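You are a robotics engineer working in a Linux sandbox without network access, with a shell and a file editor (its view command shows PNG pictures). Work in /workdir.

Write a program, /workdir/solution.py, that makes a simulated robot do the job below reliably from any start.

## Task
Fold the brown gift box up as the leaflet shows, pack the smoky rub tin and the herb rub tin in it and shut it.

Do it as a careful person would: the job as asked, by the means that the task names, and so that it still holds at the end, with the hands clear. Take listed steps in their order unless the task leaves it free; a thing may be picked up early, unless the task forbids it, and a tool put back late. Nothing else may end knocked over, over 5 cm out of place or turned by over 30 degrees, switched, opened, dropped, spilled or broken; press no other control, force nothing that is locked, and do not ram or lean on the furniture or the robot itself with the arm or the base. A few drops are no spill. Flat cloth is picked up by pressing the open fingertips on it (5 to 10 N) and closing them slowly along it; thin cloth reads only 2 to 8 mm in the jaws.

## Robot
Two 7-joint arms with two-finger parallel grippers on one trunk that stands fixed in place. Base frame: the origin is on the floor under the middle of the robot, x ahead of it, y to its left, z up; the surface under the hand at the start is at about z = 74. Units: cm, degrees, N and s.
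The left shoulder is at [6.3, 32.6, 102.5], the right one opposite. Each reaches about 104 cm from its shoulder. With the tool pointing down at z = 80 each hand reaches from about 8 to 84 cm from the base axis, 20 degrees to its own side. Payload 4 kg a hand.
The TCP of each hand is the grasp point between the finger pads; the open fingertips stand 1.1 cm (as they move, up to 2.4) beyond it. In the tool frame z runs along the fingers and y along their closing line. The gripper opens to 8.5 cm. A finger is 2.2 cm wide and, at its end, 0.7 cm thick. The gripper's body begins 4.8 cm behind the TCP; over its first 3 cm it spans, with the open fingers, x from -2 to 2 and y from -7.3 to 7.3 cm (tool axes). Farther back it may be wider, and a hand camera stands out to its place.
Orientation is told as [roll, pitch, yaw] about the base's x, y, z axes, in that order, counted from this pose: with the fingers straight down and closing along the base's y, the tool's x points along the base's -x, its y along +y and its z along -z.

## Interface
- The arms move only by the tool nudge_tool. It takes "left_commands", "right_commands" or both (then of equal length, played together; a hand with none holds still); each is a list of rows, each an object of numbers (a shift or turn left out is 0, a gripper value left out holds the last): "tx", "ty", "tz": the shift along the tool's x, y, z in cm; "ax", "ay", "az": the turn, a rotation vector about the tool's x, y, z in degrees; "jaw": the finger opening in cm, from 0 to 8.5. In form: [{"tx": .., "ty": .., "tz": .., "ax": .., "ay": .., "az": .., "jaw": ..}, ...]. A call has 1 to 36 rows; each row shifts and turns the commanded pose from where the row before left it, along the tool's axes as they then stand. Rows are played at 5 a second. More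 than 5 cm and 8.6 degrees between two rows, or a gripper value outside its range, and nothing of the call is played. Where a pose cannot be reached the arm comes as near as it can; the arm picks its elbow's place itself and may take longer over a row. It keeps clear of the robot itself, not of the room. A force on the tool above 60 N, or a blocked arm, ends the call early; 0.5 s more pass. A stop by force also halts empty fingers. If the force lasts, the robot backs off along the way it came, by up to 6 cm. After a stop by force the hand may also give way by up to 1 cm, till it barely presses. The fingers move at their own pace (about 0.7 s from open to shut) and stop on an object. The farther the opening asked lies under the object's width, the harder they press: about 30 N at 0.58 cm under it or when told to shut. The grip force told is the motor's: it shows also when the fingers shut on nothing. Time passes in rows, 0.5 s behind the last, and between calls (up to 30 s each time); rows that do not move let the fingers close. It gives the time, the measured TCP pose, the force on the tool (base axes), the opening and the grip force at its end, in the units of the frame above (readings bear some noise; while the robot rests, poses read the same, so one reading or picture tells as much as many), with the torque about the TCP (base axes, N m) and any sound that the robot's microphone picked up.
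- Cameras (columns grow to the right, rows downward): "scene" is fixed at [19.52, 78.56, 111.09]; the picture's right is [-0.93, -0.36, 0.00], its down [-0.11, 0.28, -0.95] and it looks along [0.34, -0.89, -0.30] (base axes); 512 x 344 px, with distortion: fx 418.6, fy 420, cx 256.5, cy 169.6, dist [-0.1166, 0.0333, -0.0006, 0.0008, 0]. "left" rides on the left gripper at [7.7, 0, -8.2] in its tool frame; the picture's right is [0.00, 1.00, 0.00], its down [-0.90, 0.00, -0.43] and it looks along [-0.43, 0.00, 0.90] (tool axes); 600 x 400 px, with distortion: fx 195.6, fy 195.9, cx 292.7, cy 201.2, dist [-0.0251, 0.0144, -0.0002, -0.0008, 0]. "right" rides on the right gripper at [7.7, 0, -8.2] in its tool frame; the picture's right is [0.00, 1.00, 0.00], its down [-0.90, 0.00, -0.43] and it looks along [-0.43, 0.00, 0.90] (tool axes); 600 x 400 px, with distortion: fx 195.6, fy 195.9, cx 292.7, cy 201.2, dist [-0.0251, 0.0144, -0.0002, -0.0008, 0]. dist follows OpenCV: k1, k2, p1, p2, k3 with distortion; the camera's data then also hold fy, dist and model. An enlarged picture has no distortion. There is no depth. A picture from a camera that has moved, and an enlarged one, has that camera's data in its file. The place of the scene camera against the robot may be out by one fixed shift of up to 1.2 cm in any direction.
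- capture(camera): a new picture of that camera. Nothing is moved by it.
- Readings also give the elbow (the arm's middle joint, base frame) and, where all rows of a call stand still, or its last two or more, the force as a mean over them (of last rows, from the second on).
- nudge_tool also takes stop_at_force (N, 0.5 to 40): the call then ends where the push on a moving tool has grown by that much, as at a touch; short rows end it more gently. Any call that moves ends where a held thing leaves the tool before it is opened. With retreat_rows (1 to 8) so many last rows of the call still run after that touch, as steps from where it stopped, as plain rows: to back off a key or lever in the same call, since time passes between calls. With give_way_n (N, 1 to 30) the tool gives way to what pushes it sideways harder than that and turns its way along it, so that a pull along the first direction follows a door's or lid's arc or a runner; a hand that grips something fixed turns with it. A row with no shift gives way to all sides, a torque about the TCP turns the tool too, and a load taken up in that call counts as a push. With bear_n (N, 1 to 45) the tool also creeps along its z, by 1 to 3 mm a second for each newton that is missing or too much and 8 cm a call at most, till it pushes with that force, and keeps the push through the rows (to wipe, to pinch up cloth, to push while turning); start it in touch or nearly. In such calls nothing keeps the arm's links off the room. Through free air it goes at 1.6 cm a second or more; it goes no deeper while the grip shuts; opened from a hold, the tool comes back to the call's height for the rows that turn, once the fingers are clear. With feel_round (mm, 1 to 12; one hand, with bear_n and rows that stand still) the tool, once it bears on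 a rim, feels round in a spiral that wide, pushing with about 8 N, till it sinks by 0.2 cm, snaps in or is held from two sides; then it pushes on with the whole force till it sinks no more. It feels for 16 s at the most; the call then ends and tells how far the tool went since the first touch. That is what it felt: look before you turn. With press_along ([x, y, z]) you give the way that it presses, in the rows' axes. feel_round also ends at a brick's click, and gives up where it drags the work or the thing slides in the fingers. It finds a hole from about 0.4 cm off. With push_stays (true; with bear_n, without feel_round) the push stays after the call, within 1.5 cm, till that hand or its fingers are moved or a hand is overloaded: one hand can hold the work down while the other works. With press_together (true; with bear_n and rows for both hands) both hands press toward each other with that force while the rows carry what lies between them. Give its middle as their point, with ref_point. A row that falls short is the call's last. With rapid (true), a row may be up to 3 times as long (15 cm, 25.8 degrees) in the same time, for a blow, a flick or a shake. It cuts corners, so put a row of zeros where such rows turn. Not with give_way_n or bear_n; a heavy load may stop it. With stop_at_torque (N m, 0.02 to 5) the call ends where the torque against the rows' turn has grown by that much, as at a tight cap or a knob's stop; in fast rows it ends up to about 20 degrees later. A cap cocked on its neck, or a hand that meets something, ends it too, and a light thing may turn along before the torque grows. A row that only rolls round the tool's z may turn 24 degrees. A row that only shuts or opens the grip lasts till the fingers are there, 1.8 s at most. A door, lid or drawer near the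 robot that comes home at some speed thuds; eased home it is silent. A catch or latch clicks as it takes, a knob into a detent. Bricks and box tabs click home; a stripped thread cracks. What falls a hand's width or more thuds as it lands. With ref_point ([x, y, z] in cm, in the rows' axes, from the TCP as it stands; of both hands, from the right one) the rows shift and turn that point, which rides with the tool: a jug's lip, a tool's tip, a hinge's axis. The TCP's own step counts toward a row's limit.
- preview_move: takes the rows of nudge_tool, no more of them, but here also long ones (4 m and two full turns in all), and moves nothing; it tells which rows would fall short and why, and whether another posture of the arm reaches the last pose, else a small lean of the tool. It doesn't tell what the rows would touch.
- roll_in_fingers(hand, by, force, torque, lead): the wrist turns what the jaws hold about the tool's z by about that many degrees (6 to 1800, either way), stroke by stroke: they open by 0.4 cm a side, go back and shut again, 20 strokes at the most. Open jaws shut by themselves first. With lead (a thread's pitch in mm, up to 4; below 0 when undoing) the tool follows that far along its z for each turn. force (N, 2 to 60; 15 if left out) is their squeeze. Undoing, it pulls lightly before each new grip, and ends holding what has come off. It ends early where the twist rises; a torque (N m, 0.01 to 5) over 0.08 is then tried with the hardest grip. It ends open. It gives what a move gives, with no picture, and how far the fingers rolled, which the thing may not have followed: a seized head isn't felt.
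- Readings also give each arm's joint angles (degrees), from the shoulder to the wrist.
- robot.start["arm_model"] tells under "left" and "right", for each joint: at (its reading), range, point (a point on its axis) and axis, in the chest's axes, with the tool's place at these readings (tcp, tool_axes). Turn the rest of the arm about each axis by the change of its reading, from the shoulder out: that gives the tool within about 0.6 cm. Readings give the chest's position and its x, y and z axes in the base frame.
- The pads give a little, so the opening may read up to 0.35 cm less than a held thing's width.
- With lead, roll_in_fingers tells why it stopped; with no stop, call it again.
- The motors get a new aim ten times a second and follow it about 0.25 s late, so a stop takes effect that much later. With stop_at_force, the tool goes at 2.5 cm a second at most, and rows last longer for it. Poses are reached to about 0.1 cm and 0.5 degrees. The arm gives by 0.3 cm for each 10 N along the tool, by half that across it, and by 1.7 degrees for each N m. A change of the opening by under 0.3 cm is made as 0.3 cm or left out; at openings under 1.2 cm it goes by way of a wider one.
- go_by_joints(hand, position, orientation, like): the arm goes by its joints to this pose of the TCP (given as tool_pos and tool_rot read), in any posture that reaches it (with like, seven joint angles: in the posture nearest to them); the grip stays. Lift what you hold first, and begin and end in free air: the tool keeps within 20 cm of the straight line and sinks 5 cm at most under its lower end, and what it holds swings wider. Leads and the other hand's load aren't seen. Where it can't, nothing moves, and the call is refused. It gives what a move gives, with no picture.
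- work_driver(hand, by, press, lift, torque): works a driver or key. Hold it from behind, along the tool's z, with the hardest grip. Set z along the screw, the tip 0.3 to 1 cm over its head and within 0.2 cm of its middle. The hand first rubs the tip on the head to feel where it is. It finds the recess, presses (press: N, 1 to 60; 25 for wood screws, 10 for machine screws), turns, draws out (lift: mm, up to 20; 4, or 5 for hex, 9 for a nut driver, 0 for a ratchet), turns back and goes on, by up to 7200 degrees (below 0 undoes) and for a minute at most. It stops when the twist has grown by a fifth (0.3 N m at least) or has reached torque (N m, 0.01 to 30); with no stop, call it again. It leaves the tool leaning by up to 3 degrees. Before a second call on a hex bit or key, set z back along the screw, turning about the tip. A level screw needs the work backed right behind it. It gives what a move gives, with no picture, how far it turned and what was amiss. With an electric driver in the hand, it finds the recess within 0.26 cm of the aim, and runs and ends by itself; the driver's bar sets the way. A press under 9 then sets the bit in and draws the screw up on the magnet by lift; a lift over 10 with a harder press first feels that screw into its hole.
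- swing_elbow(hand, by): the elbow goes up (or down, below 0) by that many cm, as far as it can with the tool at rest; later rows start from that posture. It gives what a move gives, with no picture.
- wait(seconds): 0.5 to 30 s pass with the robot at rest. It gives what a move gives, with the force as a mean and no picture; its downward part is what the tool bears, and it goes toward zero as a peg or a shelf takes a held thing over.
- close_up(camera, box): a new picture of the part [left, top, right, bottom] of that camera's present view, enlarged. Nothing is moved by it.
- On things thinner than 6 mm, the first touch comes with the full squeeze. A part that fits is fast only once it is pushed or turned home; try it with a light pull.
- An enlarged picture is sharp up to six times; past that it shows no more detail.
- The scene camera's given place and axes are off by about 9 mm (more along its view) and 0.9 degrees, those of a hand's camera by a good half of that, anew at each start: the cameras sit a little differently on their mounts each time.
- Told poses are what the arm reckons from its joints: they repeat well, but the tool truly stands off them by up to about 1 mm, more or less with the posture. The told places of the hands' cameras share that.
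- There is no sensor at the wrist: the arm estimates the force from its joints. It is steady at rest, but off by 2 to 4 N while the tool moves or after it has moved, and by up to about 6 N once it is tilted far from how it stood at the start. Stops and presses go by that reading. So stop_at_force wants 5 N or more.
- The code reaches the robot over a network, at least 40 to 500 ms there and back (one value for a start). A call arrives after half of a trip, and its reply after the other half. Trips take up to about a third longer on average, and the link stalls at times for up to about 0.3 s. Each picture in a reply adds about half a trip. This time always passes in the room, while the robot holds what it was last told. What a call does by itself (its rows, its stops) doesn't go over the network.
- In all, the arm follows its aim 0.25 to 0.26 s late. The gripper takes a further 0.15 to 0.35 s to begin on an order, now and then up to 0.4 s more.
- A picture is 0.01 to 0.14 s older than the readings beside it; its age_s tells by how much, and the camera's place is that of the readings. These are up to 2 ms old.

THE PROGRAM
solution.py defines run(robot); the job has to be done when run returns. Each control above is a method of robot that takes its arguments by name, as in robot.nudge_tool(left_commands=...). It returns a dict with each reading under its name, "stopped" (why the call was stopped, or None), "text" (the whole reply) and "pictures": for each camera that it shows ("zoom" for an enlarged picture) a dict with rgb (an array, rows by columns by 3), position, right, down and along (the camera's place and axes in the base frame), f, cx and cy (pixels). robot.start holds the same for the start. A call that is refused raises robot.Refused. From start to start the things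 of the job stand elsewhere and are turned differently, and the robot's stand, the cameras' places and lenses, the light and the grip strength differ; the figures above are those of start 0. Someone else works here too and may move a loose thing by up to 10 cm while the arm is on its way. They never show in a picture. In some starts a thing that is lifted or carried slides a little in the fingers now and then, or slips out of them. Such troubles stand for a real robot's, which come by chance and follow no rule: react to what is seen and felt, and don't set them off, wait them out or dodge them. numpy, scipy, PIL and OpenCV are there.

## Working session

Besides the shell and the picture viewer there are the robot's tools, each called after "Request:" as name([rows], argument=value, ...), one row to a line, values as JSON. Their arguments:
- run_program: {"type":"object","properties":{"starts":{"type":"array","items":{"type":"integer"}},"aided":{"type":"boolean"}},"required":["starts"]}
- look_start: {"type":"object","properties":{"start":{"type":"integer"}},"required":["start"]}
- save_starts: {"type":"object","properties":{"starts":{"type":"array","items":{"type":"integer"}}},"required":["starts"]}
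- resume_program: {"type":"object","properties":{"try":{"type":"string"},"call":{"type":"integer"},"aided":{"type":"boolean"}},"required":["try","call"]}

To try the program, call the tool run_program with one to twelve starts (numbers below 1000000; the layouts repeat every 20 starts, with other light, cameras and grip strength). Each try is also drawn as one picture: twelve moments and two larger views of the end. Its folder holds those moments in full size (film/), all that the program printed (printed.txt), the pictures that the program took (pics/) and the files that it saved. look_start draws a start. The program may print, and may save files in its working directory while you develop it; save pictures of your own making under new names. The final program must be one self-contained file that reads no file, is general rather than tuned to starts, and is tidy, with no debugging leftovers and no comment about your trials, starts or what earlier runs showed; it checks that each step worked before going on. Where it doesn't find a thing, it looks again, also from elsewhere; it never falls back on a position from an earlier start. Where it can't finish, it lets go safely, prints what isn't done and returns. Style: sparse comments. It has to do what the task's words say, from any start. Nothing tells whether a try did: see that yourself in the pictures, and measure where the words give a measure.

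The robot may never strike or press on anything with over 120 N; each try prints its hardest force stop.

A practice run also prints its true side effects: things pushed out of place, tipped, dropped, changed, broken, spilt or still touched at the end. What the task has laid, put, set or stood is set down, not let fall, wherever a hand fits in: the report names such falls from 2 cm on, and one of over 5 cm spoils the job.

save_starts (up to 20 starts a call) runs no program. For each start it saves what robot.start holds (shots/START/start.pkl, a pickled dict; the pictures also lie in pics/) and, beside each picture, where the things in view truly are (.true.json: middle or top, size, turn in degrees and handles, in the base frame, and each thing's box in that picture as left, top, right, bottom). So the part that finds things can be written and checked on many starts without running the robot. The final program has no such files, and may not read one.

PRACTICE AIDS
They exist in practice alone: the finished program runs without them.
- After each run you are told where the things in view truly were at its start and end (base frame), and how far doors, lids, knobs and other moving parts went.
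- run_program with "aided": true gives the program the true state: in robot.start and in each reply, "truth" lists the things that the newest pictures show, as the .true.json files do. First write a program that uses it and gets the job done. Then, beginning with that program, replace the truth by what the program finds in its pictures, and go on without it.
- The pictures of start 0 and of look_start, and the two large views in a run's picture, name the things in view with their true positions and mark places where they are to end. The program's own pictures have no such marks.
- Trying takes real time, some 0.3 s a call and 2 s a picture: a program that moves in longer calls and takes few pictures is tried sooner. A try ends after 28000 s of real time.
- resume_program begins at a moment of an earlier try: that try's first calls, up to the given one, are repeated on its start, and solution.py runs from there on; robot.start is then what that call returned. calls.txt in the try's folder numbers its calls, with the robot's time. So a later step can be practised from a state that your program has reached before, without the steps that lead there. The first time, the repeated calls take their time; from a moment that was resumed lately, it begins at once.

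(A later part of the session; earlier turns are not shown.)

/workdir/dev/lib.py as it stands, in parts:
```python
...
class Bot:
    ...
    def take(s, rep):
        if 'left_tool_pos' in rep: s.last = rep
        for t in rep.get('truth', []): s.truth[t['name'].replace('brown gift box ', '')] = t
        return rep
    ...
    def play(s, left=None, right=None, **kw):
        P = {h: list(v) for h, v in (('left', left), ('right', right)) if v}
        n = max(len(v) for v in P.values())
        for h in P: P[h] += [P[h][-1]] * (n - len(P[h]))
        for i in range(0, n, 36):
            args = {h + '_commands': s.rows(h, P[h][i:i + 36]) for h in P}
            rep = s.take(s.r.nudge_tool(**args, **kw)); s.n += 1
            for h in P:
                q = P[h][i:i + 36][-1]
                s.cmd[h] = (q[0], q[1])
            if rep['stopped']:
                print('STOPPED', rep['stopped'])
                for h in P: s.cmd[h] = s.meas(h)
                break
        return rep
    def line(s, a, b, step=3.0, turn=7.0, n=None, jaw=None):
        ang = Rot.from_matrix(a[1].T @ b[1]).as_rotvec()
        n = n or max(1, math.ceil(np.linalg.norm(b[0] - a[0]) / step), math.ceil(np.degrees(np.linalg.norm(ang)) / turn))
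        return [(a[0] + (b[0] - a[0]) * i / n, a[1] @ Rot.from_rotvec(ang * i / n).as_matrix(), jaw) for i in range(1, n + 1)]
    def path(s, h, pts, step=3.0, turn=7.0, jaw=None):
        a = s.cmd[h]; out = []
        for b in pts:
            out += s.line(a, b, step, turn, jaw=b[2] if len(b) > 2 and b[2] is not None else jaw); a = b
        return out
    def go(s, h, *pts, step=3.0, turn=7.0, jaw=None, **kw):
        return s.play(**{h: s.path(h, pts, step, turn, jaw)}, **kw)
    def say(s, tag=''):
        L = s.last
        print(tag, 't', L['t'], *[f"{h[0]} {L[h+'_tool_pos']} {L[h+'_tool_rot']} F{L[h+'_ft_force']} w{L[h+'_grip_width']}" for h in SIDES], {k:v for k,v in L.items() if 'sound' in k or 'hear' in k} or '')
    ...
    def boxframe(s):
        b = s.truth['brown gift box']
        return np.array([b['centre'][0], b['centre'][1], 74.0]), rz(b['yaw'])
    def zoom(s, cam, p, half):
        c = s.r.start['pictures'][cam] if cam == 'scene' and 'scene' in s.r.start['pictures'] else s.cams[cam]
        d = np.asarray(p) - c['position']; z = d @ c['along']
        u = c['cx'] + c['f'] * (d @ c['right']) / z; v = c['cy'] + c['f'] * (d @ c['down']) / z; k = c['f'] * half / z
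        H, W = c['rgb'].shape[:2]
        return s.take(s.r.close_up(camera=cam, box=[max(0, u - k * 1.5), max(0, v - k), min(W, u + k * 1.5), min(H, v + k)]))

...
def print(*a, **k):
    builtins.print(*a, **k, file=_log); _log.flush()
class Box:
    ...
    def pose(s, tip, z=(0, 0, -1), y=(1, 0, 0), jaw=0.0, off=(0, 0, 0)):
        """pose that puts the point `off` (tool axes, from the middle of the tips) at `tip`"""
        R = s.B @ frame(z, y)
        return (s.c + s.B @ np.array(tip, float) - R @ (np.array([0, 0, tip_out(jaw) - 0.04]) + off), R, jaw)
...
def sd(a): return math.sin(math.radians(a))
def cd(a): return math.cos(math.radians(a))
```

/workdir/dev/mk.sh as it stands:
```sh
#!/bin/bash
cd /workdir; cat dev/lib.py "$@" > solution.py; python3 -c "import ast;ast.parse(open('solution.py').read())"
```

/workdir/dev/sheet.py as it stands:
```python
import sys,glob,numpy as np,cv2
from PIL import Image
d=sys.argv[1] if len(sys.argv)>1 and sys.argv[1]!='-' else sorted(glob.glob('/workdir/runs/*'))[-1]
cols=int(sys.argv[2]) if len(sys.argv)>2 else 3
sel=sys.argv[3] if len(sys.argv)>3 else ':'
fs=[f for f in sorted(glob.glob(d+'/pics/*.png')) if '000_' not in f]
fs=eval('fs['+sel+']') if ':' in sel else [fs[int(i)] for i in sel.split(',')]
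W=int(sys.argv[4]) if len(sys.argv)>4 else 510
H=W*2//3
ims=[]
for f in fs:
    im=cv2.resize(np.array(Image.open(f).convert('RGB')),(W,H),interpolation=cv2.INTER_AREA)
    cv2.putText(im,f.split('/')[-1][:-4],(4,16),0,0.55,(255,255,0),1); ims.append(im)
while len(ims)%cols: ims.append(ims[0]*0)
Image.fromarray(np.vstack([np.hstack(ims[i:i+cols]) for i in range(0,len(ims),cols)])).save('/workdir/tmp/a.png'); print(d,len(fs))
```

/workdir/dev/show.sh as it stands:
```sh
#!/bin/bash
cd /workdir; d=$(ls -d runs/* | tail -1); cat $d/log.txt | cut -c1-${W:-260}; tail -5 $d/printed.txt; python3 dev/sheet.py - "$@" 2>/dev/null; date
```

View /workdir/tmp/a.png

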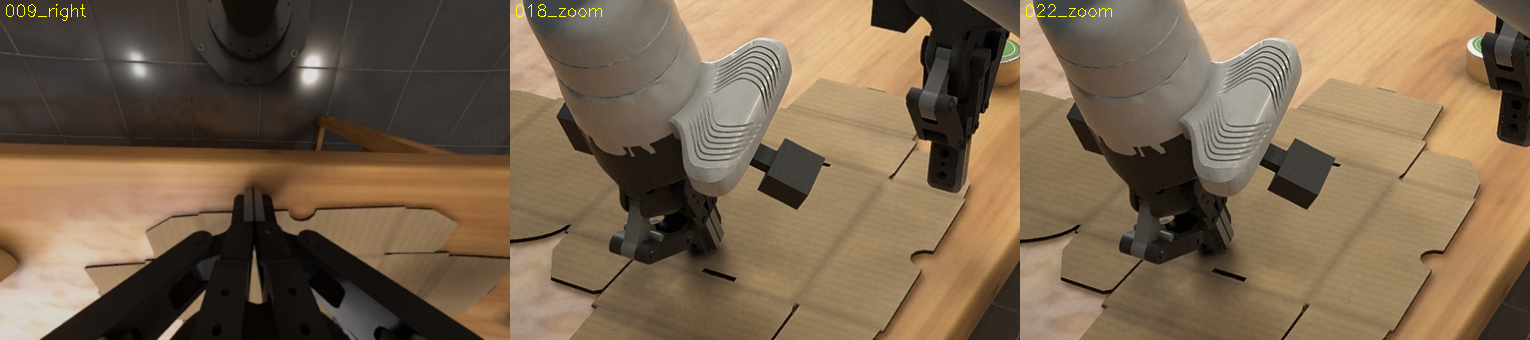

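```bash
cd /workdir; sed -i "s/                for h in P: s.cmd\[h\] = s.meas(h)/                for h in SIDES: s.cmd[h] = s.meas(h)/; s/print('STOPPED', rep\['stopped'\])/print('STOPPED', rep['stopped'][:70])/" dev/lib.py
cat >> dev/lib.py <<'E'
def ang(b, *names):
    A = {''.join(w[0] for w in n.split()).upper(): t['now'] for n, t in b.truth.items() if 'now' in t}
    t = b.truth['brown gift box']
    return ' '.join(f"{n}={A[n]:.0f}" for n in A if n in names or (not names and abs(A[n]) > 0.6)) + f" box{t['centre']} {t['yaw']} tilt{t['tilt']}"
def sayh(b, h, tag=''):
    L = b.last
    print(tag, 't', L['t'], h[0], L[h+'_tool_pos'], L[h+'_tool_rot'], 'F', L['left_ft_force'], L['right_ft_force'], ang(b), {k:v for k,v in L.items() if 'sound' in k or 'hear' in k} or '')
E
cat > dev/e2.py <<'E'
def run(robot):
    b = Bot(robot); t0=time.time()
    X=Box(*b.boxframe())
    b.take(robot.capture(camera='right'))
    zl=(sd(30),0,-cd(30)); 
    hold=lambda z: X.pose((-5.5,2.5,z),zl,(-1,0,0),off=(0,0.7,0))
    R=lambda y,z: X.pose((4,y,z),(0,0,-1),(-1,0,0),off=(-1.1,0,0))
    b.play(left=b.path('left',[hold(10),hold(1.2)]),right=b.path('right',[R(-12,12),R(-12,1.2)])); 
    z0=0.04
    b.play(left=b.path('left',[hold(-0.7)],step=.3),right=b.path('right',[R(-11.2,z0+.06)],step=.3)); b.say('press')
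    for y in (-10.8,-10.6,-10.5,-10.4):
        b.go('right',R(y,z0+.06),step=.1); sayh(b,'right',y)
    r=10.4-5.15
    arc=lambda a,r=r: R(-5.15-r*cd(a),z0+.06+r*sd(a))
    a0=0
    for a in (5,10,20,30,45):
        b.play(right=[arc(t) for t in np.linspace(a0,a,4)[1:]]); a0=a; sayh(b,'right',a)
    b.zoom('scene',X.c+[0,0,4],11)
    b.go('right',R(-12,4.2),R(-12,8)); sayh(b,'right','rel')
    b.take(robot.wait(seconds=3)); sayh(b,'right','wait')
    print(time.time()-t0)
E
dev/mk.sh dev/e2.py
```

```text
(no output)
```

Request:
run_program(starts=[17], aided=true)

```text
start 17: the program ran to its end; ended at 22 s after 15 calls; force stops 0; side effects: gift is still touched; picture: runs/005_start17/film.png
truly, at the start (base frame, cm): brown gift box middle [43.9, 5.0, 74.1], turned -88.0 degrees; smoky rub tin middle [46.5, 32.0, 75.2], turned -59.0 degrees; brown gift box inside top [44.3, 5.0, 74.3], turned -88.0 degrees; herb rub tin middle [39.4, -22.8, 75.2], turned -53.0 degrees; brown gift box right inner wall middle [44.4, -12.2, 74.1], turned to -0.0 degrees (shut 90.0, open 0.0); brown gift box right wall top middle [44.3, -9.2, 74.1], turned to -0.0 degrees (shut 90.0, open 0.0); brown gift box right back ear middle [51.9, -5.0, 74.1], turned to 0.0 degrees (shut 90.0, open 0.0); brown gift box right outer wall middle [44.2, -6.1, 74.1], turned to -0.0 degrees (shut 90.0, open 0.0); brown gift box right lid wing middle [59.8, -3.7, 74.1], turned to 0.0 degrees (shut 90.0, open 0.0); brown gift box right front ear middle [36.4, -5.5, 74.1], turned to -0.0 degrees (shut 90.0, open 0.0); brown gift box back wall middle [51.8, 5.2, 74.1], turned to -0.0 degrees (shut 90.0, open 0.0); brown gift box left inner wall middle [43.3, 22.2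, 74.1], turned to -0.0 degrees (shut 90.0, open 0.0); brown gift box left wall top middle [43.4, 19.2, 74.1], turned to -0.0 degrees (shut 90.0, open 0.0); brown gift box lid middle [59.5, 5.5, 74.1], turned to -0.0 degrees (shut 90.0, open 0.0); brown gift box left outer wall middle [43.5, 16.1, 74.1], turned to -0.0 degrees (shut 90.0, open 0.0); brown gift box left back ear middle [51.3, 15.5, 74.1], turned to 0.0 degrees (shut 90.0, open 0.0)
truly, at the end (base frame, cm): brown gift box middle [44.0, 5.0, 74.1], turned -88.0 degrees; smoky rub tin middle [46.5, 32.0, 75.2], turned -59.0 degrees; brown gift box inside top [44.4, 5.0, 74.3], turned -88.0 degrees; herb rub tin middle [39.4, -22.8, 75.2], turned -53.0 degrees; brown gift box left outer wall middle [43.6, 16.0, 74.1], turned to 0.0 degrees (shut 90.0, open 0.0); brown gift box left back ear middle [51.4, 15.5, 74.2], turned to 0.0 degrees (shut 90.0, open 0.0); brown gift box back wall middle [51.9, 5.2, 74.1], turned to 0.0 degrees (shut 90.0, open 0.0); brown gift box left wall top middle [43.5, 19.1, 74.2], turned to -0.0 degrees (shut 90.0, open 0.0); brown gift box left front ear middle [35.9, 14.9, 74.2], turned to 0.0 degrees (shut 90.0, open 0.0); brown gift box left inner wall middle [43.4, 22.1, 74.2], turned to -0.0 degrees (shut 90.0, open 0.0); brown gift box front wall middle [36.1, 4.7, 74.2], turned to 1.3 degrees (shut 90.0, open 0.0); brown gift box right front ear middle [36.6, -5.5, 74.2], turned to -0.0 degrees (shut 90.0, open 0.0); brown gift box left lid wing middle [59.4, 14.7, 74.2], turned to 0.0 degrees (shut 90.0, open 0.0); brown gift box lid middle [59.6, 5.5, 74.2], turned to -0.0 degrees (shut 90.0, open 0.0); brown gift box right back ear middle [52.1, -5.0, 74.2],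 turned to 0.0 degrees (shut 90.0, open 0.0); brown gift box right outer wall middle [44.4, -6.1, 74.2], turned to 0.0 degrees (shut 90.0, open 0.0)
truly, parts that move: brown gift box right inner wall turns from 90 (shut) to 0 (open) degrees: -0 at the start, -0 to -0 on the way, -0 at the end; brown gift box right wall top turns from 90 (shut) to 0 (open) degrees: -0 at the start, -0 to -0 on the way, -0 at the end; brown gift box right back ear turns from 90 (shut) to 0 (open) degrees: 0 at the start, 0 to 0 on the way, 0 at the end; brown gift box right outer wall turns from 90 (shut) to 0 (open) degrees: -0 at the start, -0 to -0 on the way, 0 at the end; brown gift box right lid wing turns from 90 (shut) to 0 (open) degrees: 0 at the start, 0 to 0 on the way, 0 at the end; brown gift box right front ear turns from 90 (shut) to 0 (open) degrees: -0 at the start, -0 to -0 on the way, -0 at the end; brown gift box back wall turns from 90 (shut) to 0 (open) degrees: -0 at the start, -0 to -0 on the way, 0 at the end; brown gift box left inner wall turns from 90 (shut) to 0 (open) degrees: -0 at the start, -0 to -0 on the way, -0 at the end
```

```bash
cd /workdir; dev/show.sh 2
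```

```text
press t 5.7 l [46.14, 11.14, 76.4] [-30.1, 0.0, 1.8] F[-5.9, 4.5, 18.4] w0.0 r [31.77, 0.58, 76.42] [0.0, -0.1, 2.0] F[-1.1, -0.2, -1.3] w0.0 
-10.8 t 7.4 r [32.16, 0.57, 76.48] [0.0, -0.1, 2.0] F [-5.9, 4.5, 18.6] [-1.6, -1.1, -0.4]  box[43.9, 5.0, 74.1] -88.0 tilt0 
-10.6 t 8.4 r [32.28, 0.56, 76.49] [-0.1, 0.0, 2.0] F [-5.7, 4.6, 18.6] [-3.3, -1.3, -1.2]  box[43.9, 5.0, 74.1] -88.0 tilt0 
-10.5 t 9.3 r [32.31, 0.57, 76.44] [-0.1, 0.1, 2.0] F [-5.5, 4.7, 18.5] [-4.6, -0.8, -1.7]  box[43.9, 5.0, 74.1] -88.0 tilt0 
-10.4 t 10.2 r [32.36, 0.58, 76.47] [-0.2, 0.2, 2.0] F [-5.1, 4.3, 18.2] [-5.7, -1.3, -1.2]  box[43.9, 5.0, 74.1] -88.0 tilt0 
5 t 11.4 r [32.4, 0.6, 76.85] [-0.1, 0.1, 2.0] F [-4.8, 4.1, 18.1] [-3.2, -0.6, -2.1] FW=2 box[44.0, 5.0, 74.1] -88.0 tilt0 
10 t 12.7 r [32.63, 0.66, 77.35] [0.0, -0.1, 1.9] F [-4.8, 4.2, 18.0] [0.2, 1.2, -2.1] FW=1 box[44.0, 5.0, 74.1] -88.0 tilt0 
20 t 14.0 r [32.84, 0.63, 78.26] [0.0, -0.2, 1.9] F [-4.7, 4.1, 18.2] [-0.4, -0.4, -1.9] FW=1 box[44.0, 5.0, 74.1] -88.0 tilt0 
30 t 15.2 r [33.32, 0.62, 79.1] [0.0, -0.1, 2.0] F [-4.8, 4.2, 18.2] [-0.4, 0.8, -0.7] FW=1 box[44.0, 5.0, 74.1] -88.0 tilt0 
45 t 16.5 r [34.12, 0.67, 80.19] [0.0, -0.1, 2.0] F [-4.6, 4.2, 18.1] [-0.4, -0.2, -0.9] FW=1 box[44.0, 5.0, 74.1] -88.0 tilt0 
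rel t 18.2 r [30.99, 0.51, 84.35] [0.0, -0.2, 1.9] F [-4.7, 4.2, 18.1] [-0.5, 0.1, -1.7] FW=1 box[44.0, 5.0, 74.1] -88.0 tilt0 
wait t 21.8 r [30.95, 0.53, 84.32] [0.0, -0.1, 2.0] F [-4.7, 4.1, 18.0] [-0.9, -0.8, -1.9] FW=1 box[44.0, 5.0, 74.1] -88.0 tilt0 
56.786014556884766
/workdir/runs/005_start17 2
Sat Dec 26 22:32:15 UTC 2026
```

```bash
cd /workdir; cat > dev/e2.py <<'E'
def run(robot):
    b = Bot(robot); t0=time.time()
    X=Box(*b.boxframe())
    b.take(robot.capture(camera='right'))
    zl=(sd(30),0,-cd(30)); 
    hold=lambda z: X.pose((-3.5,-1,z),zl,(-1,0,0),off=(0,0.7,0))
    b.play(left=b.path('left',[hold(10),hold(1.2)]))
    b.play(left=b.path('left',[hold(-1.1)],step=.3)); b.say('press')
    def fw(): return b.truth['front wall']['now']
    def attempt(name,R,pre,slope):
        b.go('right',R(-12,6),R(-11.3,1.0))
        b.go('right',R(-11.3,0.04),step=.3)
        b.go('right',R(-10.65+pre,0.04),step=.2); sayh(b,'right',name)
        for z in (0.3,0.6,1.0,1.5,2.2,3):
            r=5.5-pre-slope*min(z,1)
            b.go('right',R(-5.15-math.sqrt(r*r-z*z),z),step=.1); sayh(b,'right',z)
            if z>=0.6 and fw()<z*3: break
        ok=fw()>20
        if not ok: b.go('right',R(-12,6))
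        return ok
    for name,mk,pre,slope in [
        ('side',lambda X:lambda y,z: X.pose((4,y,z),(0,0,-1),(-1,0,0),off=(-1.1,0,0)),0.35,0.3),
        ('side tilt8',lambda X:lambda y,z: X.pose((4,y,z+0.15),(0,sd(4),-cd(4)),(-1,0,0),off=(-1.1,0,0)),0.35,0.5),
        ('side tilt-10',lambda X:lambda y,z: X.pose((4,y,z),(0,-sd(10),-cd(10)),(-1,0,0),off=(-1.1,0,0)),0.35,0.5),
        ('back',lambda X:lambda y,z: X.pose((5,y,z),(0,0,-1),(0,-1,0),off=(0,-0.75,0)),0.35,0.5),
        ]:
        Y=Box(*b.boxframe())
        if attempt(name,mk(Y),pre,slope): break
    b.zoom('scene',X.c+[0,0,4],11)
    print(time.time()-t0)
E
dev/mk.sh dev/e2.py
```

```text
(no output)
```

Request:
run_program(starts=[17], aided=true)

```text
start 17: the program ran to its end; ended at 57 s after 34 calls; force stops 0; side effects: gift is still touched; picture: runs/006_start17/film.png
truly, at the start (base frame, cm): brown gift box middle [43.9, 5.0, 74.1], turned -88.0 degrees; smoky rub tin middle [46.5, 32.0, 75.2], turned -59.0 degrees; brown gift box inside top [44.3, 5.0, 74.3], turned -88.0 degrees; herb rub tin middle [39.4, -22.8, 75.2], turned -53.0 degrees; brown gift box right inner wall middle [44.4, -12.2, 74.1], turned to -0.0 degrees (shut 90.0, open 0.0); brown gift box right wall top middle [44.3, -9.2, 74.1], turned to -0.0 degrees (shut 90.0, open 0.0); brown gift box right back ear middle [51.9, -5.0, 74.1], turned to 0.0 degrees (shut 90.0, open 0.0); brown gift box right outer wall middle [44.2, -6.1, 74.1], turned to -0.0 degrees (shut 90.0, open 0.0); brown gift box right lid wing middle [59.8, -3.7, 74.1], turned to 0.0 degrees (shut 90.0, open 0.0); brown gift box right front ear middle [36.4, -5.5, 74.1], turned to -0.0 degrees (shut 90.0, open 0.0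); brown gift box back wall middle [51.8, 5.2, 74.1], turned to -0.0 degrees (shut 90.0, open 0.0); brown gift box left inner wall middle [43.3, 22.2, 74.1], turned to -0.0 degrees (shut 90.0, open 0.0); brown gift box left wall top middle [43.4, 19.2, 74.1], turned to -0.0 degrees (shut 90.0, open 0.0); brown gift box lid middle [59.5, 5.5, 74.1], turned to -0.0 degrees (shut 90.0, open 0.0); brown gift box left outer wall middle [43.5, 16.1, 74.1], turned to -0.0 degrees (shut 90.0, open 0.0); brown gift box left back ear middle [51.3, 15.5, 74.1], turned to 0.0 degrees (shut 90.0, open 0.0)
truly, at the end (base frame, cm): brown gift box middle [44.7, 5.0, 74.1], turned -84.0 degrees; smoky rub tin middle [46.5, 32.0, 75.2], turned -59.0 degrees; brown gift box inside top [45.1, 5.0, 74.3], turned -84.0 degrees; herb rub tin middle [39.4, -22.8, 75.2], turned -53.0 degrees; brown gift box left outer wall middle [43.6, 16.0, 74.1], turned to 0.0 degrees (shut 90.0, open 0.0); brown gift box front wall middle [36.9, 4.2, 74.1], turned to 0.0 degrees (shut 90.0, open 0.0); brown gift box left front ear middle [36.0, 14.4, 74.2], turned to 0.0 degrees (shut 90.0, open 0.0); brown gift box back wall middle [52.6, 5.8, 74.2], turned to 0.1 degrees (shut 90.0, open 0.0); brown gift box left wall top middle [43.3, 19.1, 74.2], turned to -0.0 degrees (shut 90.0, open 0.0); brown gift box left back ear middle [51.4, 15.9, 74.2], turned to 0.0 degrees (shut 90.0, open 0.0); brown gift box right front ear middle [38.0, -5.9, 74.2], turned to 0.0 degrees (shut 90.0, open 0.0); brown gift box left inner wall middle [43.0, 22.1, 74.2], turned to -0.0 degrees (shut 90.0, open 0.0); brown gift box right outer wall middle [45.8, -6.1, 74.2], turned to 0.2 degrees (shut 90.0, open 0.0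); brown gift box right back ear middle [53.4, -4.4, 74.2], turned to 0.0 degrees (shut 90.0, open 0.0); brown gift box lid middle [60.3, 6.5, 74.2], turned to -0.0 degrees (shut 90.0, open 0.0); brown gift box left lid wing middle [59.4, 15.7, 74.2], turned to -0.0 degrees (shut 90.0, open 0.0)
truly, parts that move: brown gift box right inner wall turns from 90 (shut) to 0 (open) degrees: -0 at the start, -0 to -0 on the way, -0 at the end; brown gift box right wall top turns from 90 (shut) to 0 (open) degrees: -0 at the start, -0 to -0 on the way, -0 at the end; brown gift box right back ear turns from 90 (shut) to 0 (open) degrees: 0 at the start, 0 to 0 on the way, 0 at the end; brown gift box right outer wall turns from 90 (shut) to 0 (open) degrees: -0 at the start, -0 to 0.2 on the way, 0.2 at the end; brown gift box right lid wing turns from 90 (shut) to 0 (open) degrees: 0 at the start, 0 to 0 on the way, 0 at the end; brown gift box right front ear turns from 90 (shut) to 0 (open) degrees: -0 at the start, -0 to -0 on the way, 0 at the end; brown gift box back wall turns from 90 (shut) to 0 (open) degrees: -0 at the start, -0 to 0.1 on the way, 0.1 at the end; brown gift box left inner wall turns from 90 (shut) to 0 (open) degrees: -0 at the start, -0 to -0 on the way, -0 at the end
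```

```bash
cd /workdir; dev/show.sh 2
```

```text
press t 5.7 l [42.7, 9.08, 76.38] [-30.3, -0.3, 2.0] F[-5.9, 5.1, 27.3] w0.0 r [51.07, -18.43, 97.75] [0.0, -0.1, 0.0] F[-0.7, -0.4, -0.5] w8.52 
side t 12.1 r [32.33, 0.58, 76.41] [-0.2, 0.3, 1.8] F [-6.0, 4.8, 26.8] [-7.1, -1.2, 0.6]  box[43.9, 5.0, 74.1] -88.0 tilt0 
0.3 t 13.4 r [32.42, 0.51, 76.52] [-0.2, 0.4, 1.9] F [-6.5, 5.0, 27.5] [-5.9, -1.9, -2.2] FW=1 box[44.0, 5.0, 74.1] -88.0 tilt0 
0.6 t 14.8 r [32.46, 0.51, 76.78] [-0.3, 0.5, 1.9] F [-6.1, 4.7, 27.1] [-6.8, -2.1, -2.1] FW=4 box[44.0, 5.0, 74.1] -88.0 tilt0 
1.0 t 16.5 r [33.11, 0.71, 77.41] [0.0, -0.1, 1.8] F [-5.7, 4.5, 27.0] [0.1, -0.4, -2.1] FW=1 box[44.1, 5.0, 74.1] -87.0 tilt0 
side tilt8 t 22.4 r [32.42, 0.44, 76.47] [0.0, -3.6, 3.1] F [-5.3, 4.5, 26.7] [-8.5, -1.8, 0.0]  box[44.1, 5.0, 74.1] -87.0 tilt0 
0.3 t 23.9 r [32.54, 0.37, 76.64] [0.0, -3.6, 3.1] F [-4.4, 4.3, 26.9] [-8.2, -0.8, -1.2] FW=1 box[44.2, 4.9, 74.1] -87.0 tilt0 
0.6 t 25.3 r [32.66, 0.29, 76.84] [-0.1, -3.5, 3.2] F [-3.6, 3.8, 26.4] [-9.3, -1.5, -1.6] FW=3 box[44.3, 4.9, 74.1] -87.0 tilt0 
1.0 t 27.0 r [33.39, 0.42, 77.45] [0.1, -4.1, 2.9] F [-3.3, 4.2, 26.5] [-1.2, 0.4, -2.4] FW=1 box[44.3, 5.0, 74.1] -86.0 tilt0 
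side tilt-10 t 33.2 r [33.26, 0.19, 76.56] [-0.1, 10.6, 4.1] F [-3.0, 4.1, 26.0] [-7.0, -0.6, 0.6]  box[44.3, 4.9, 74.1] -86.0 tilt0 
0.3 t 34.6 r [33.33, 0.18, 76.67] [-0.2, 10.8, 4.0] F [-3.0, 4.1, 26.1] [-7.5, -1.2, -1.4] FW=2 box[44.3, 4.9, 74.1] -86.0 tilt0 
0.6 t 36.1 r [33.41, 0.16, 76.95] [-0.3, 10.9, 4.0] F [-2.5, 3.6, 26.0] [-9.4, -1.1, -1.6] FW=4 box[44.4, 4.9, 74.1] -86.0 tilt0 
1.0 t 37.8 r [34.28, 0.35, 77.53] [0.0, 10.1, 4.0] F [-2.0, 4.3, 25.4] [-0.2, -0.8, -1.3]  box[44.5, 5.0, 74.1] -85.0 tilt0 
back t 46.6 r [33.74, -0.96, 76.4] [0.0, 0.1, 95.0] F [-2.0, 4.2, 25.6] [-4.9, -1.3, -0.3]  box[44.5, 5.0, 74.1] -85.0 tilt0 
0.3 t 48.0 r [33.8, -0.95, 76.56] [0.2, 0.1, 95.0] F [-1.9, 4.2, 25.3] [-6.9, -0.2, -2.6] FW=2 box[44.5, 5.0, 74.1] -85.0 tilt0 
0.6 t 49.5 r [33.89, -0.98, 76.89] [0.3, 0.2, 95.0] F [-1.6, 4.1, 25.2] [-9.0, -1.6, -1.9] FW=5 box[44.6, 5.0, 74.1] -85.0 tilt0 
1.0 t 51.2 r [34.13, -1.04, 77.21] [0.4, 0.3, 95.0] F [-0.7, 4.0, 24.9] [-9.2, -2.6, -3.5] FW=8 box[44.7, 5.0, 74.1] -85.0 tilt0 
1.5 t 53.0 r [34.25, -1.05, 77.64] [0.5, 0.4, 95.0] F [-0.4, 4.2, 24.9] [-8.8, -3.0, -3.2] FW=12 box[44.7, 5.0, 74.1] -84.0 tilt0 
2.2 t 56.1 r [34.98, -0.79, 78.6] [-0.3, 0.0, 94.9] F [-0.4, 4.0, 25.0] [-1.1, 0.4, -2.1]  box[44.7, 5.0, 74.1] -84.0 tilt0 
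153.5600266456604
/workdir/runs/006_start17 2
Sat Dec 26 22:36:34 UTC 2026
```

```bash
cd /workdir; cat > dev/e2.py <<'E'
def run(robot):
    b = Bot(robot); t0=time.time()
    X=Box(*b.boxframe())
    b.take(robot.capture(camera='right'))
    zl=(sd(0),-sd(30),-cd(30)); 
    hold=lambda z: X.pose((0,3,z),zl,(-1,0,0),jaw=8.5,off=(1.1,0,0))
    b.play(left=b.path('left',[hold(10),hold(1.2)]))
    b.play(left=b.path('left',[hold(-0.9)],step=.3)); b.say('press')
    def fw(): return b.truth['front wall']['now']
    def attempt(name,R,pre,slope,da):
        b.go('right',R(-12,6),R(-11.3,1.0))
        b.go('right',R(-11.3,0.02),step=.3)
        P=b.path('right',[R(-10.65+pre,0.02)],step=.3)
        for a in np.arange(da,50.1,da):
            r=5.5-pre-slope*min(a/30,1)
            P.append(R(-5.15-r*cd(a),0.02+r*sd(a)))
        P+=b.line(P[-1],R(-7.3,3.9),step=.3)
        b.play(right=P); sayh(b,'right',name)
        ok=fw()>40
        if not ok: b.go('right',R(-12,6))
        return ok
    side=lambda X:lambda y,z,t=0: X.pose((2.6,y,z),(0,sd(t),-cd(t)),(-1,0,0),off=(-1.1,0,0))
    for name,mk,pre,slope,da in [
        ('side',side,0.3,0.2,5),
        ('side',side,0.4,0.4,10),
        ('back',lambda X:lambda y,z: X.pose((3,y,z),(0,0,-1),(0,-1,0),off=(0,-0.75,0)),0.35,0.3,5),
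        ]:
        Y=Box(*b.boxframe())
        if attempt(name,mk(Y),pre,slope,da): break
    b.zoom('scene',X.c+[0,0,4],11)
    if fw()>40:
        R=side(Box(*b.boxframe()))
        for a in (60,90,110,130):
            r=4.3
            P=[R(-5.15-r*cd(t)-.3*sd(t),r*sd(t)-.3*cd(t),30) for t in np.linspace(fw()-5,a,8)]
            b.go('right',P[0]); b.play(right=P); sayh(b,'right',a)
            b.play(right=[R(-5.15-r*cd(t)-.3*sd(t),r*sd(t)-.3*cd(t),30) for t in np.linspace(a,15,8)]); sayh(b,'right','back')
        b.take(robot.wait(seconds=10)); sayh(b,'right','wait')
        b.zoom('scene',X.c+[0,0,4],11)
    print(time.time()-t0)
E
dev/mk.sh dev/e2.py
```

```text
(no output)
```

Request:
run_program(starts=[17], aided=true)

```text
start 17: the program crashed; ended at 17 s after 9 calls; force stops 1, the hardest at 60 N; side effects: gift is still touched; picture: runs/007_start17/film.png
truly, at the start (base frame, cm): brown gift box middle [43.9, 5.0, 74.1], turned -88.0 degrees; smoky rub tin middle [46.5, 32.0, 75.2], turned -59.0 degrees; brown gift box inside top [44.3, 5.0, 74.3], turned -88.0 degrees; herb rub tin middle [39.4, -22.8, 75.2], turned -53.0 degrees; brown gift box right inner wall middle [44.4, -12.2, 74.1], turned to -0.0 degrees (shut 90.0, open 0.0); brown gift box right wall top middle [44.3, -9.2, 74.1], turned to -0.0 degrees (shut 90.0, open 0.0); brown gift box right back ear middle [51.9, -5.0, 74.1], turned to 0.0 degrees (shut 90.0, open 0.0); brown gift box right outer wall middle [44.2, -6.1, 74.1], turned to -0.0 degrees (shut 90.0, open 0.0); brown gift box right lid wing middle [59.8, -3.7, 74.1], turned to 0.0 degrees (shut 90.0, open 0.0); brown gift box right front ear middle [36.4, -5.5, 74.1], turned to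 -0.0 degrees (shut 90.0, open 0.0); brown gift box back wall middle [51.8, 5.2, 74.1], turned to -0.0 degrees (shut 90.0, open 0.0); brown gift box left inner wall middle [43.3, 22.2, 74.1], turned to -0.0 degrees (shut 90.0, open 0.0); brown gift box left wall top middle [43.4, 19.2, 74.1], turned to -0.0 degrees (shut 90.0, open 0.0); brown gift box lid middle [59.5, 5.5, 74.1], turned to -0.0 degrees (shut 90.0, open 0.0); brown gift box left outer wall middle [43.5, 16.1, 74.1], turned to -0.0 degrees (shut 90.0, open 0.0); brown gift box left back ear middle [51.3, 15.5, 74.1], turned to 0.0 degrees (shut 90.0, open 0.0)
truly, at the end (base frame, cm): brown gift box middle [44.4, 4.8, 74.2], turned -88.0 degrees; smoky rub tin middle [46.5, 32.0, 75.2], turned -59.0 degrees; brown gift box inside top [44.8, 4.9, 74.3], turned -88.0 degrees; herb rub tin middle [39.4, -22.8, 75.2], turned -53.0 degrees; brown gift box back wall middle [52.3, 5.1, 74.2], turned to 0.1 degrees (shut 90.0, open 0.0); brown gift box front wall middle [36.7, 4.6, 75.2], turned to 21.8 degrees (shut 90.0, open 0.0); brown gift box right front ear middle [37.2, -5.6, 75.1], turned to -0.0 degrees (shut 90.0, open 0.0); brown gift box right back ear middle [52.5, -5.1, 74.2], turned to 0.1 degrees (shut 90.0, open 0.0); brown gift box left back ear middle [51.8, 15.3, 74.2], turned to 0.3 degrees (shut 90.0, open 0.0); brown gift box lid middle [60.0, 5.4, 74.2], turned to -0.1 degrees (shut 90.0, open 0.0); brown gift box right outer wall middle [44.7, -6.2, 74.2], turned to 0.7 degrees (shut 90.0, open 0.0); brown gift box left outer wall middle [44.0, 15.9, 74.2], turned to 0.7 degrees (shut 90.0, open 0.0); brown gift box left front ear middle [36.4, 14.8, 75.1], turned to -0.0 degrees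 (shut 90.0, open 0.0); brown gift box right lid wing middle [60.4, -3.8, 74.2], turned to -0.0 degrees (shut 90.0, open 0.0); brown gift box left lid wing middle [59.7, 14.6, 74.2], turned to -0.0 degrees (shut 90.0, open 0.0); brown gift box right wall top middle [44.9, -9.3, 74.2], turned to 0.0 degrees (shut 90.0, open 0.0)
truly, parts that move: brown gift box right inner wall turns from 90 (shut) to 0 (open) degrees: -0 at the start, -0 to -0 on the way, -0 at the end; brown gift box right wall top turns from 90 (shut) to 0 (open) degrees: -0 at the start, -0 to -0 on the way, 0 at the end; brown gift box right back ear turns from 90 (shut) to 0 (open) degrees: 0 at the start, 0 to 0.1 on the way, 0.1 at the end; brown gift box right outer wall turns from 90 (shut) to 0 (open) degrees: -0 at the start, -0 to 1.1 on the way, 0.7 at the end; brown gift box right lid wing turns from 90 (shut) to 0 (open) degrees: 0 at the start, 0 to 0 on the way, -0 at the end; brown gift box right front ear turns from 90 (shut) to 0 (open) degrees: -0 at the start, -0 to -0 on the way, -0 at the end; brown gift box back wall turns from 90 (shut) to 0 (open) degrees: -0 at the start, -0 to 0.6 on the way, 0.1 at the end; brown gift box left inner wall turns from 90 (shut) to 0 (open) degrees: -0 at the start, -0 to -0 on the way, -0 at the end
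Traceback (most recent call last):
  File "solution.py", line 138, in run
    b.go('right',P[0]); b.play(right=P); sayh(b,'right',a)
                        ~~~~~~^^^^^^^^^
  File "solution.py", line 46, in play
    rep = s.take(s.r.nudge_tool(**args, **kw)); s.n += 1
                 ~~~~~~~~~~~~~~^^^^^^^^^^^^^^
Refused: row 1 steps farther than a row can; nothing moved
```

```bash
cd /workdir; dev/show.sh 3
```

```text
press t 5.9 l [48.4, 5.11, 75.63] [0.1, 29.7, 2.0] F[-9.4, 8.8, 43.0] w8.56 r [51.06, -18.42, 97.79] [0.0, -0.1, 0.0] F[-0.2, -0.3, -1.6] w8.52 
side t 15.8 r [34.62, 1.98, 80.74] [-0.4, 0.7, 2.3] F [-3.6, 6.9, 39.8] [-19.0, -5.9, 14.4] ROW=1 LOW=1 FW=50 box[44.2, 4.9, 74.1] -88.0 tilt0 
STOPPED stopped in row 3 (right hand): the force on the tool passed its limit 
           ~~~~~~~~~~~~^^
Refused: row 1 steps farther than a row can; nothing moved
/workdir/runs/007_start17 2
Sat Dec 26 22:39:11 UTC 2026
```

View /workdir/tmp/a.png

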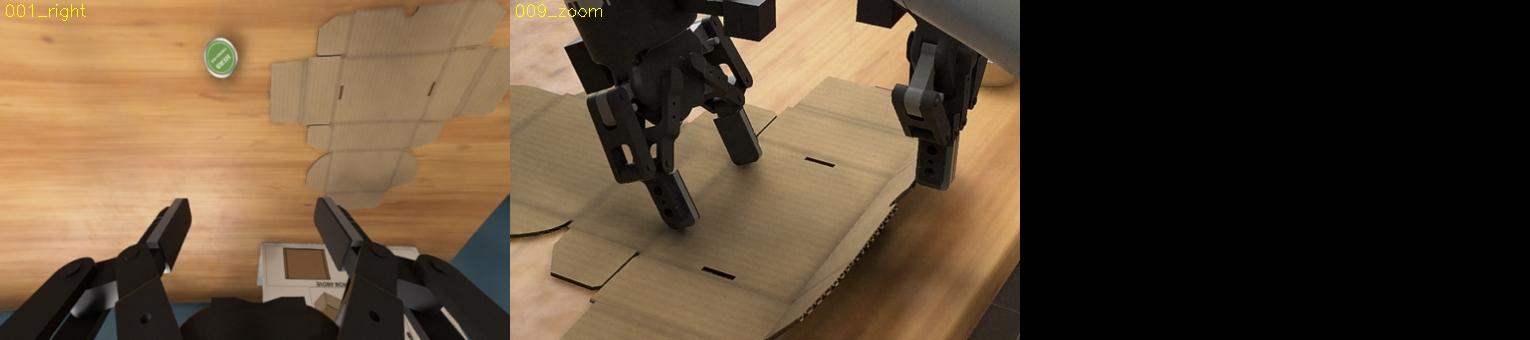

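```bash
cd /workdir; cat > dev/e2.py <<'E'
def run(robot):
    b = Bot(robot); t0=time.time()
    X=Box(*b.boxframe())
    b.take(robot.capture(camera='right'))
    zl=(sd(0),-sd(35),-cd(35)); 
    hold=lambda z: X.pose((0,4.6,z),zl,(-1,0,0),jaw=8.5,off=(-1.1,0,0))
    b.play(left=b.path('left',[hold(10),hold(1.2)]))
    b.play(left=b.path('left',[hold(-0.7)],step=.3)); b.say('press')
    def fw(): return b.truth['front wall']['now']
    R=lambda y,z,t=0: X.pose((2.6,y,z),(0,sd(t),-cd(t)),(-1,0,0),off=(-1.1,0,0))
    pre,slope,da=0.3,0.1,5
    b.go('right',R(-12,6),R(-11.3,1.0))
    b.go('right',R(-11.3,0.02),step=.3)
    P=b.path('right',[R(-10.65+pre,0.02)],step=.3)
    for a in np.arange(da,55.1,da):
        r=5.5-pre-slope*min(a/30,1)
        P.append(R(-5.15-r*cd(a),0.02+r*sd(a)))
    b.play(right=P); sayh(b,'right','arc')
    b.go('right',R(-10,6),R(-12,5),R(-12,3,40),step=1.5);sayh(b,'right','rel')
    X=Box(*b.boxframe())
    r=4.0
    A=lambda t,tl=40:R(-5.15-r*cd(t)-.15*sd(t),max(r*sd(t)-.15*cd(t),1.5),tl)
    b.go('right',R(-11.5,1.5,40),step=1.5);sayh(b,'right','low')
    for a in (45,60,75,90,105,120,135,150):
        b.play(right=b.path('right',[A(t) for t in np.linspace(max(fw()-8,22),a,8)],step=1)+[A(a)]*2); sayh(b,'right',a)
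        b.play(right=b.path('right',[A(t) for t in np.linspace(a,max(a-60,10),8)],step=1)+[A(max(a-60,10))]*2); sayh(b,'right','back')
    b.take(robot.wait(seconds=10)); sayh(b,'right','wait')
    b.zoom('scene',X.c+[0,0,4],11)
    print(time.time()-t0)
E
dev/mk.sh dev/e2.py
```

```text
(no output)
```

Request:
run_program(starts=[17], aided=true)

```text
start 17: the program ran to its end; ended at 76 s after 26 calls; force stops 0; side effects: gift is still touched; picture: runs/008_start17/film.png
truly, at the start (base frame, cm): brown gift box middle [43.9, 5.0, 74.1], turned -88.0 degrees; smoky rub tin middle [46.5, 32.0, 75.2], turned -59.0 degrees; brown gift box inside top [44.3, 5.0, 74.3], turned -88.0 degrees; herb rub tin middle [39.4, -22.8, 75.2], turned -53.0 degrees; brown gift box right inner wall middle [44.4, -12.2, 74.1], turned to -0.0 degrees (shut 90.0, open 0.0); brown gift box right wall top middle [44.3, -9.2, 74.1], turned to -0.0 degrees (shut 90.0, open 0.0); brown gift box right back ear middle [51.9, -5.0, 74.1], turned to 0.0 degrees (shut 90.0, open 0.0); brown gift box right outer wall middle [44.2, -6.1, 74.1], turned to -0.0 degrees (shut 90.0, open 0.0); brown gift box right lid wing middle [59.8, -3.7, 74.1], turned to 0.0 degrees (shut 90.0, open 0.0); brown gift box right front ear middle [36.4, -5.5, 74.1], turned to -0.0 degrees (shut 90.0, open 0.0); brown gift box back wall middle [51.8, 5.2, 74.1], turned to -0.0 degrees (shut 90.0, open 0.0); brown gift box left inner wall middle [43.3, 22.2, 74.1], turned to -0.0 degrees (shut 90.0, open 0.0); brown gift box left wall top middle [43.4, 19.2, 74.1], turned to -0.0 degrees (shut 90.0, open 0.0); brown gift box lid middle [59.5, 5.5, 74.1], turned to -0.0 degrees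 (shut 90.0, open 0.0); brown gift box left outer wall middle [43.5, 16.1, 74.1], turned to -0.0 degrees (shut 90.0, open 0.0); brown gift box left back ear middle [51.3, 15.5, 74.1], turned to 0.0 degrees (shut 90.0, open 0.0)
truly, at the end (base frame, cm): brown gift box middle [44.3, 4.9, 74.1], turned -88.0 degrees; smoky rub tin middle [46.5, 32.0, 75.2], turned -59.0 degrees; brown gift box inside top [44.7, 5.0, 74.3], turned -88.0 degrees; herb rub tin middle [39.4, -22.8, 75.2], turned -53.0 degrees; brown gift box back wall middle [52.2, 5.3, 74.1], turned to 0.0 degrees (shut 90.0, open 0.0); brown gift box front wall middle [36.4, 4.6, 74.2], turned to -0.0 degrees (shut 90.0, open 0.0); brown gift box right front ear middle [36.9, -5.6, 74.2], turned to 0.1 degrees (shut 90.0, open 0.0); brown gift box left back ear middle [51.6, 15.5, 74.2], turned to 0.3 degrees (shut 90.0, open 0.0); brown gift box right back ear middle [52.5, -5.0, 74.2], turned to 0.2 degrees (shut 90.0, open 0.0); brown gift box lid middle [59.9, 5.6, 74.2], turned to 0.0 degrees (shut 90.0, open 0.0); brown gift box left outer wall middle [43.8, 16.0, 74.2], turned to 0.4 degrees (shut 90.0, open 0.0); brown gift box right outer wall middle [44.7, -6.2, 74.2], turned to 0.2 degrees (shut 90.0, open 0.0); brown gift box left front ear middle [36.1, 14.8, 74.2], turned to 0.0 degrees (shut 90.0, open 0.0); brown gift box right wall top middle [44.9, -9.2, 74.2], turned to -0.0 degrees (shut 90.0, open 0.0); brown gift box left lid wing middle [59.6, 14.8, 74.2], turned to 0.0 degrees (shut 90.0, open 0.0); brown gift box right lid wing middle [60.3, -3.6, 74.2], turned to 0.1 degrees (shut 90.0, open 0.0)
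truly, parts that move: brown gift box right inner wall turns from 90 (shut) to 0 (open) degrees: -0 at the start, -0 to -0 on the way, -0 at the end; brown gift box right wall top turns from 90 (shut) to 0 (open) degrees: -0 at the start, -0 to -0 on the way, -0 at the end; brown gift box right back ear turns from 90 (shut) to 0 (open) degrees: 0 at the start, 0 to 0.2 on the way, 0.2 at the end; brown gift box right outer wall turns from 90 (shut) to 0 (open) degrees: -0 at the start, -0 to 1.4 on the way, 0.2 at the end; brown gift box right lid wing turns from 90 (shut) to 0 (open) degrees: 0 at the start, 0 to 0.1 on the way, 0.1 at the end; brown gift box right front ear turns from 90 (shut) to 0 (open) degrees: -0 at the start, -0 to 0.1 on the way, 0.1 at the end; brown gift box back wall turns from 90 (shut) to 0 (open) degrees: -0 at the start, -0 to 9.2 on the way, 0 at the end; brown gift box left inner wall turns from 90 (shut) to 0 (open) degrees: -0 at the start, -0 to -0 on the way, -0 at the end
```

```bash
cd /workdir; dev/show.sh 3
```

```text
press t 5.7 l [48.19, 5.19, 75.7] [0.1, 34.8, 2.0] F[-5.3, 5.7, 15.8] w8.56 r [51.08, -18.43, 97.74] [0.0, -0.1, 0.0] F[0.2, -0.8, -1.9] w8.52 
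arc t 14.3 r [33.8, 1.97, 80.33] [-0.3, 1.5, 2.4] F [8.5, 3.1, 14.1] [-16.6, -3.9, 0.8] ROW=1 BW=9 LOW=1 FW=15 box[44.8, 5.0, 75.0] -87.0 tilt9 
rel t 17.3 r [29.73, 1.92, 78.05] [0.1, -40.0, 2.0] F [6.0, 3.5, 15.7] [-1.6, -0.7, -0.8]  box[44.5, 5.0, 74.1] -88.0 tilt0 
low t 18.3 r [30.82, 1.88, 76.55] [0.0, -40.0, 2.0] F [5.3, 3.6, 15.5] [-1.3, 0.7, -1.1]  box[44.5, 5.0, 74.1] -88.0 tilt0 
45 t 21.4 r [34.22, 2.08, 77.86] [0.1, -40.0, 2.0] F [5.2, 3.4, 15.6] [-1.6, -0.2, -1.7]  box[44.4, 5.0, 74.1] -88.0 tilt0 
back t 24.1 r [33.41, 2.03, 76.8] [0.2, -40.5, 1.8] F [5.0, 3.5, 15.8] [1.8, 0.0, 5.1]  box[44.4, 5.0, 74.1] -88.0 tilt0 
60 t 26.7 r [35.0, 2.1, 78.49] [0.1, -40.0, 2.0] F [4.9, 3.4, 15.7] [-0.9, -0.3, -1.1]  box[44.4, 5.0, 74.1] -88.0 tilt0 
back t 29.4 r [33.46, 2.03, 76.8] [0.2, -40.5, 1.8] F [4.6, 3.7, 15.8] [2.1, -0.5, 4.7]  box[44.4, 5.0, 74.1] -88.0 tilt0 
75 t 32.1 r [35.99, 2.13, 78.89] [0.0, -40.0, 2.0] F [4.3, 3.6, 15.7] [-2.1, 0.3, -1.6]  box[44.4, 5.0, 74.1] -88.0 tilt0 
back t 34.7 r [33.49, 2.06, 76.81] [0.2, -40.5, 1.8] F [4.3, 3.6, 15.7] [2.1, -0.3, 4.1]  box[44.4, 5.0, 74.1] -88.0 tilt0 
90 t 37.4 r [36.99, 2.17, 79.04] [0.1, -40.0, 2.0] F [4.1, 3.6, 15.7] [-1.2, 0.8, -1.4]  box[44.4, 5.0, 74.1] -88.0 tilt0 
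back t 40.1 r [33.61, 2.04, 76.95] [0.0, -40.0, 2.1] F [4.1, 3.6, 15.8] [-0.8, 0.4, -0.9]  box[44.4, 5.0, 74.1] -88.0 tilt0 
105 t 42.7 r [38.01, 2.14, 78.98] [0.0, -40.0, 2.0] F [3.9, 3.5, 15.8] [-1.9, -0.6, -0.2]  box[44.4, 5.0, 74.1] -88.0 tilt0 
back t 45.4 r [34.24, 2.06, 77.73] [0.0, -40.0, 2.1] F [3.6, 3.5, 16.0] [-2.1, 0.5, 0.2]  box[44.3, 5.0, 74.1] -88.0 tilt0 
120 t 48.3 r [39.04, 2.2, 78.6] [0.0, -40.0, 2.0] F [3.6, 3.7, 15.9] [-1.7, 0.4, -2.2]  box[44.3, 5.0, 74.1] -88.0 tilt0 
back t 50.9 r [35.01, 2.09, 78.41] [0.0, -40.0, 2.1] F [3.4, 3.5, 16.1] [-0.9, -0.5, -0.6]  box[44.3, 5.0, 74.1] -88.0 tilt0 
135 t 55.4 r [39.81, 2.21, 78.03] [0.0, -40.0, 2.1] F [3.3, 3.4, 16.0] [-2.8, -0.1, -1.0]  box[44.3, 5.0, 74.1] -88.0 tilt0 
back t 58.1 r [35.93, 2.13, 78.87] [0.0, -40.0, 2.1] F [3.3, 3.6, 16.1] [-0.7, -0.4, -0.3]  box[44.3, 5.0, 74.1] -88.0 tilt0 
150 t 62.7 r [40.45, 2.28, 77.18] [0.0, -40.0, 2.0] F [3.2, 3.6, 16.1] [-2.1, 0.0, -1.3]  box[44.3, 4.9, 74.1] -88.0 tilt0 
back t 65.4 r [36.97, 2.11, 79.07] [0.1, -40.0, 2.0] F [3.1, 3.5, 16.2] [-0.5, 0.0, -1.7]  box[44.3, 4.9, 74.1] -88.0 tilt0 
wait t 76.0 r [36.97, 2.11, 79.07] [0.0, -40.0, 2.0] F [2.8, 3.5, 16.2] [-0.5, -0.1, -1.8]  box[44.3, 4.9, 74.1] -88.0 tilt0 
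177.59856986999512
/workdir/runs/008_start17 2
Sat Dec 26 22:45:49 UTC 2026
```

```bash
cd /workdir; sed -i 's/X.pose((0,4.6,z)/X.pose((0,0,z)/; s/hold(-0.7)/hold(-0.9)/; s/^    X=Box(\*b.boxframe())\n    r=4.0//' dev/e2.py; python3 - <<'E'
s=open('/workdir/dev/e2.py').read()
s=s.replace("    r=4.0\n","    if fw()<15: return\n    r=4.0\n").replace("(45,60,75,90,105,120,135,150)","(60,90,105,120,135)")
s=s.replace("        b.play(right=b.path('right',[A(t) for t in np.linspace(max","        if a==120: b.play(left=b.path('left',[hold(1),X.pose((0,4,1),zl,(-1,0,0),jaw=8.5,off=(-1.1,0,0)),X.pose((0,4,-.9),zl,(-1,0,0),jaw=8.5,off=(-1.1,0,0))],step=.7))\n        b.play(right=b.path('right',[A(t) for t in np.linspace(max")
open('/workdir/dev/e2.py','w').write(s)
E
dev/mk.sh dev/e2.py
```

```text
(no output)
```

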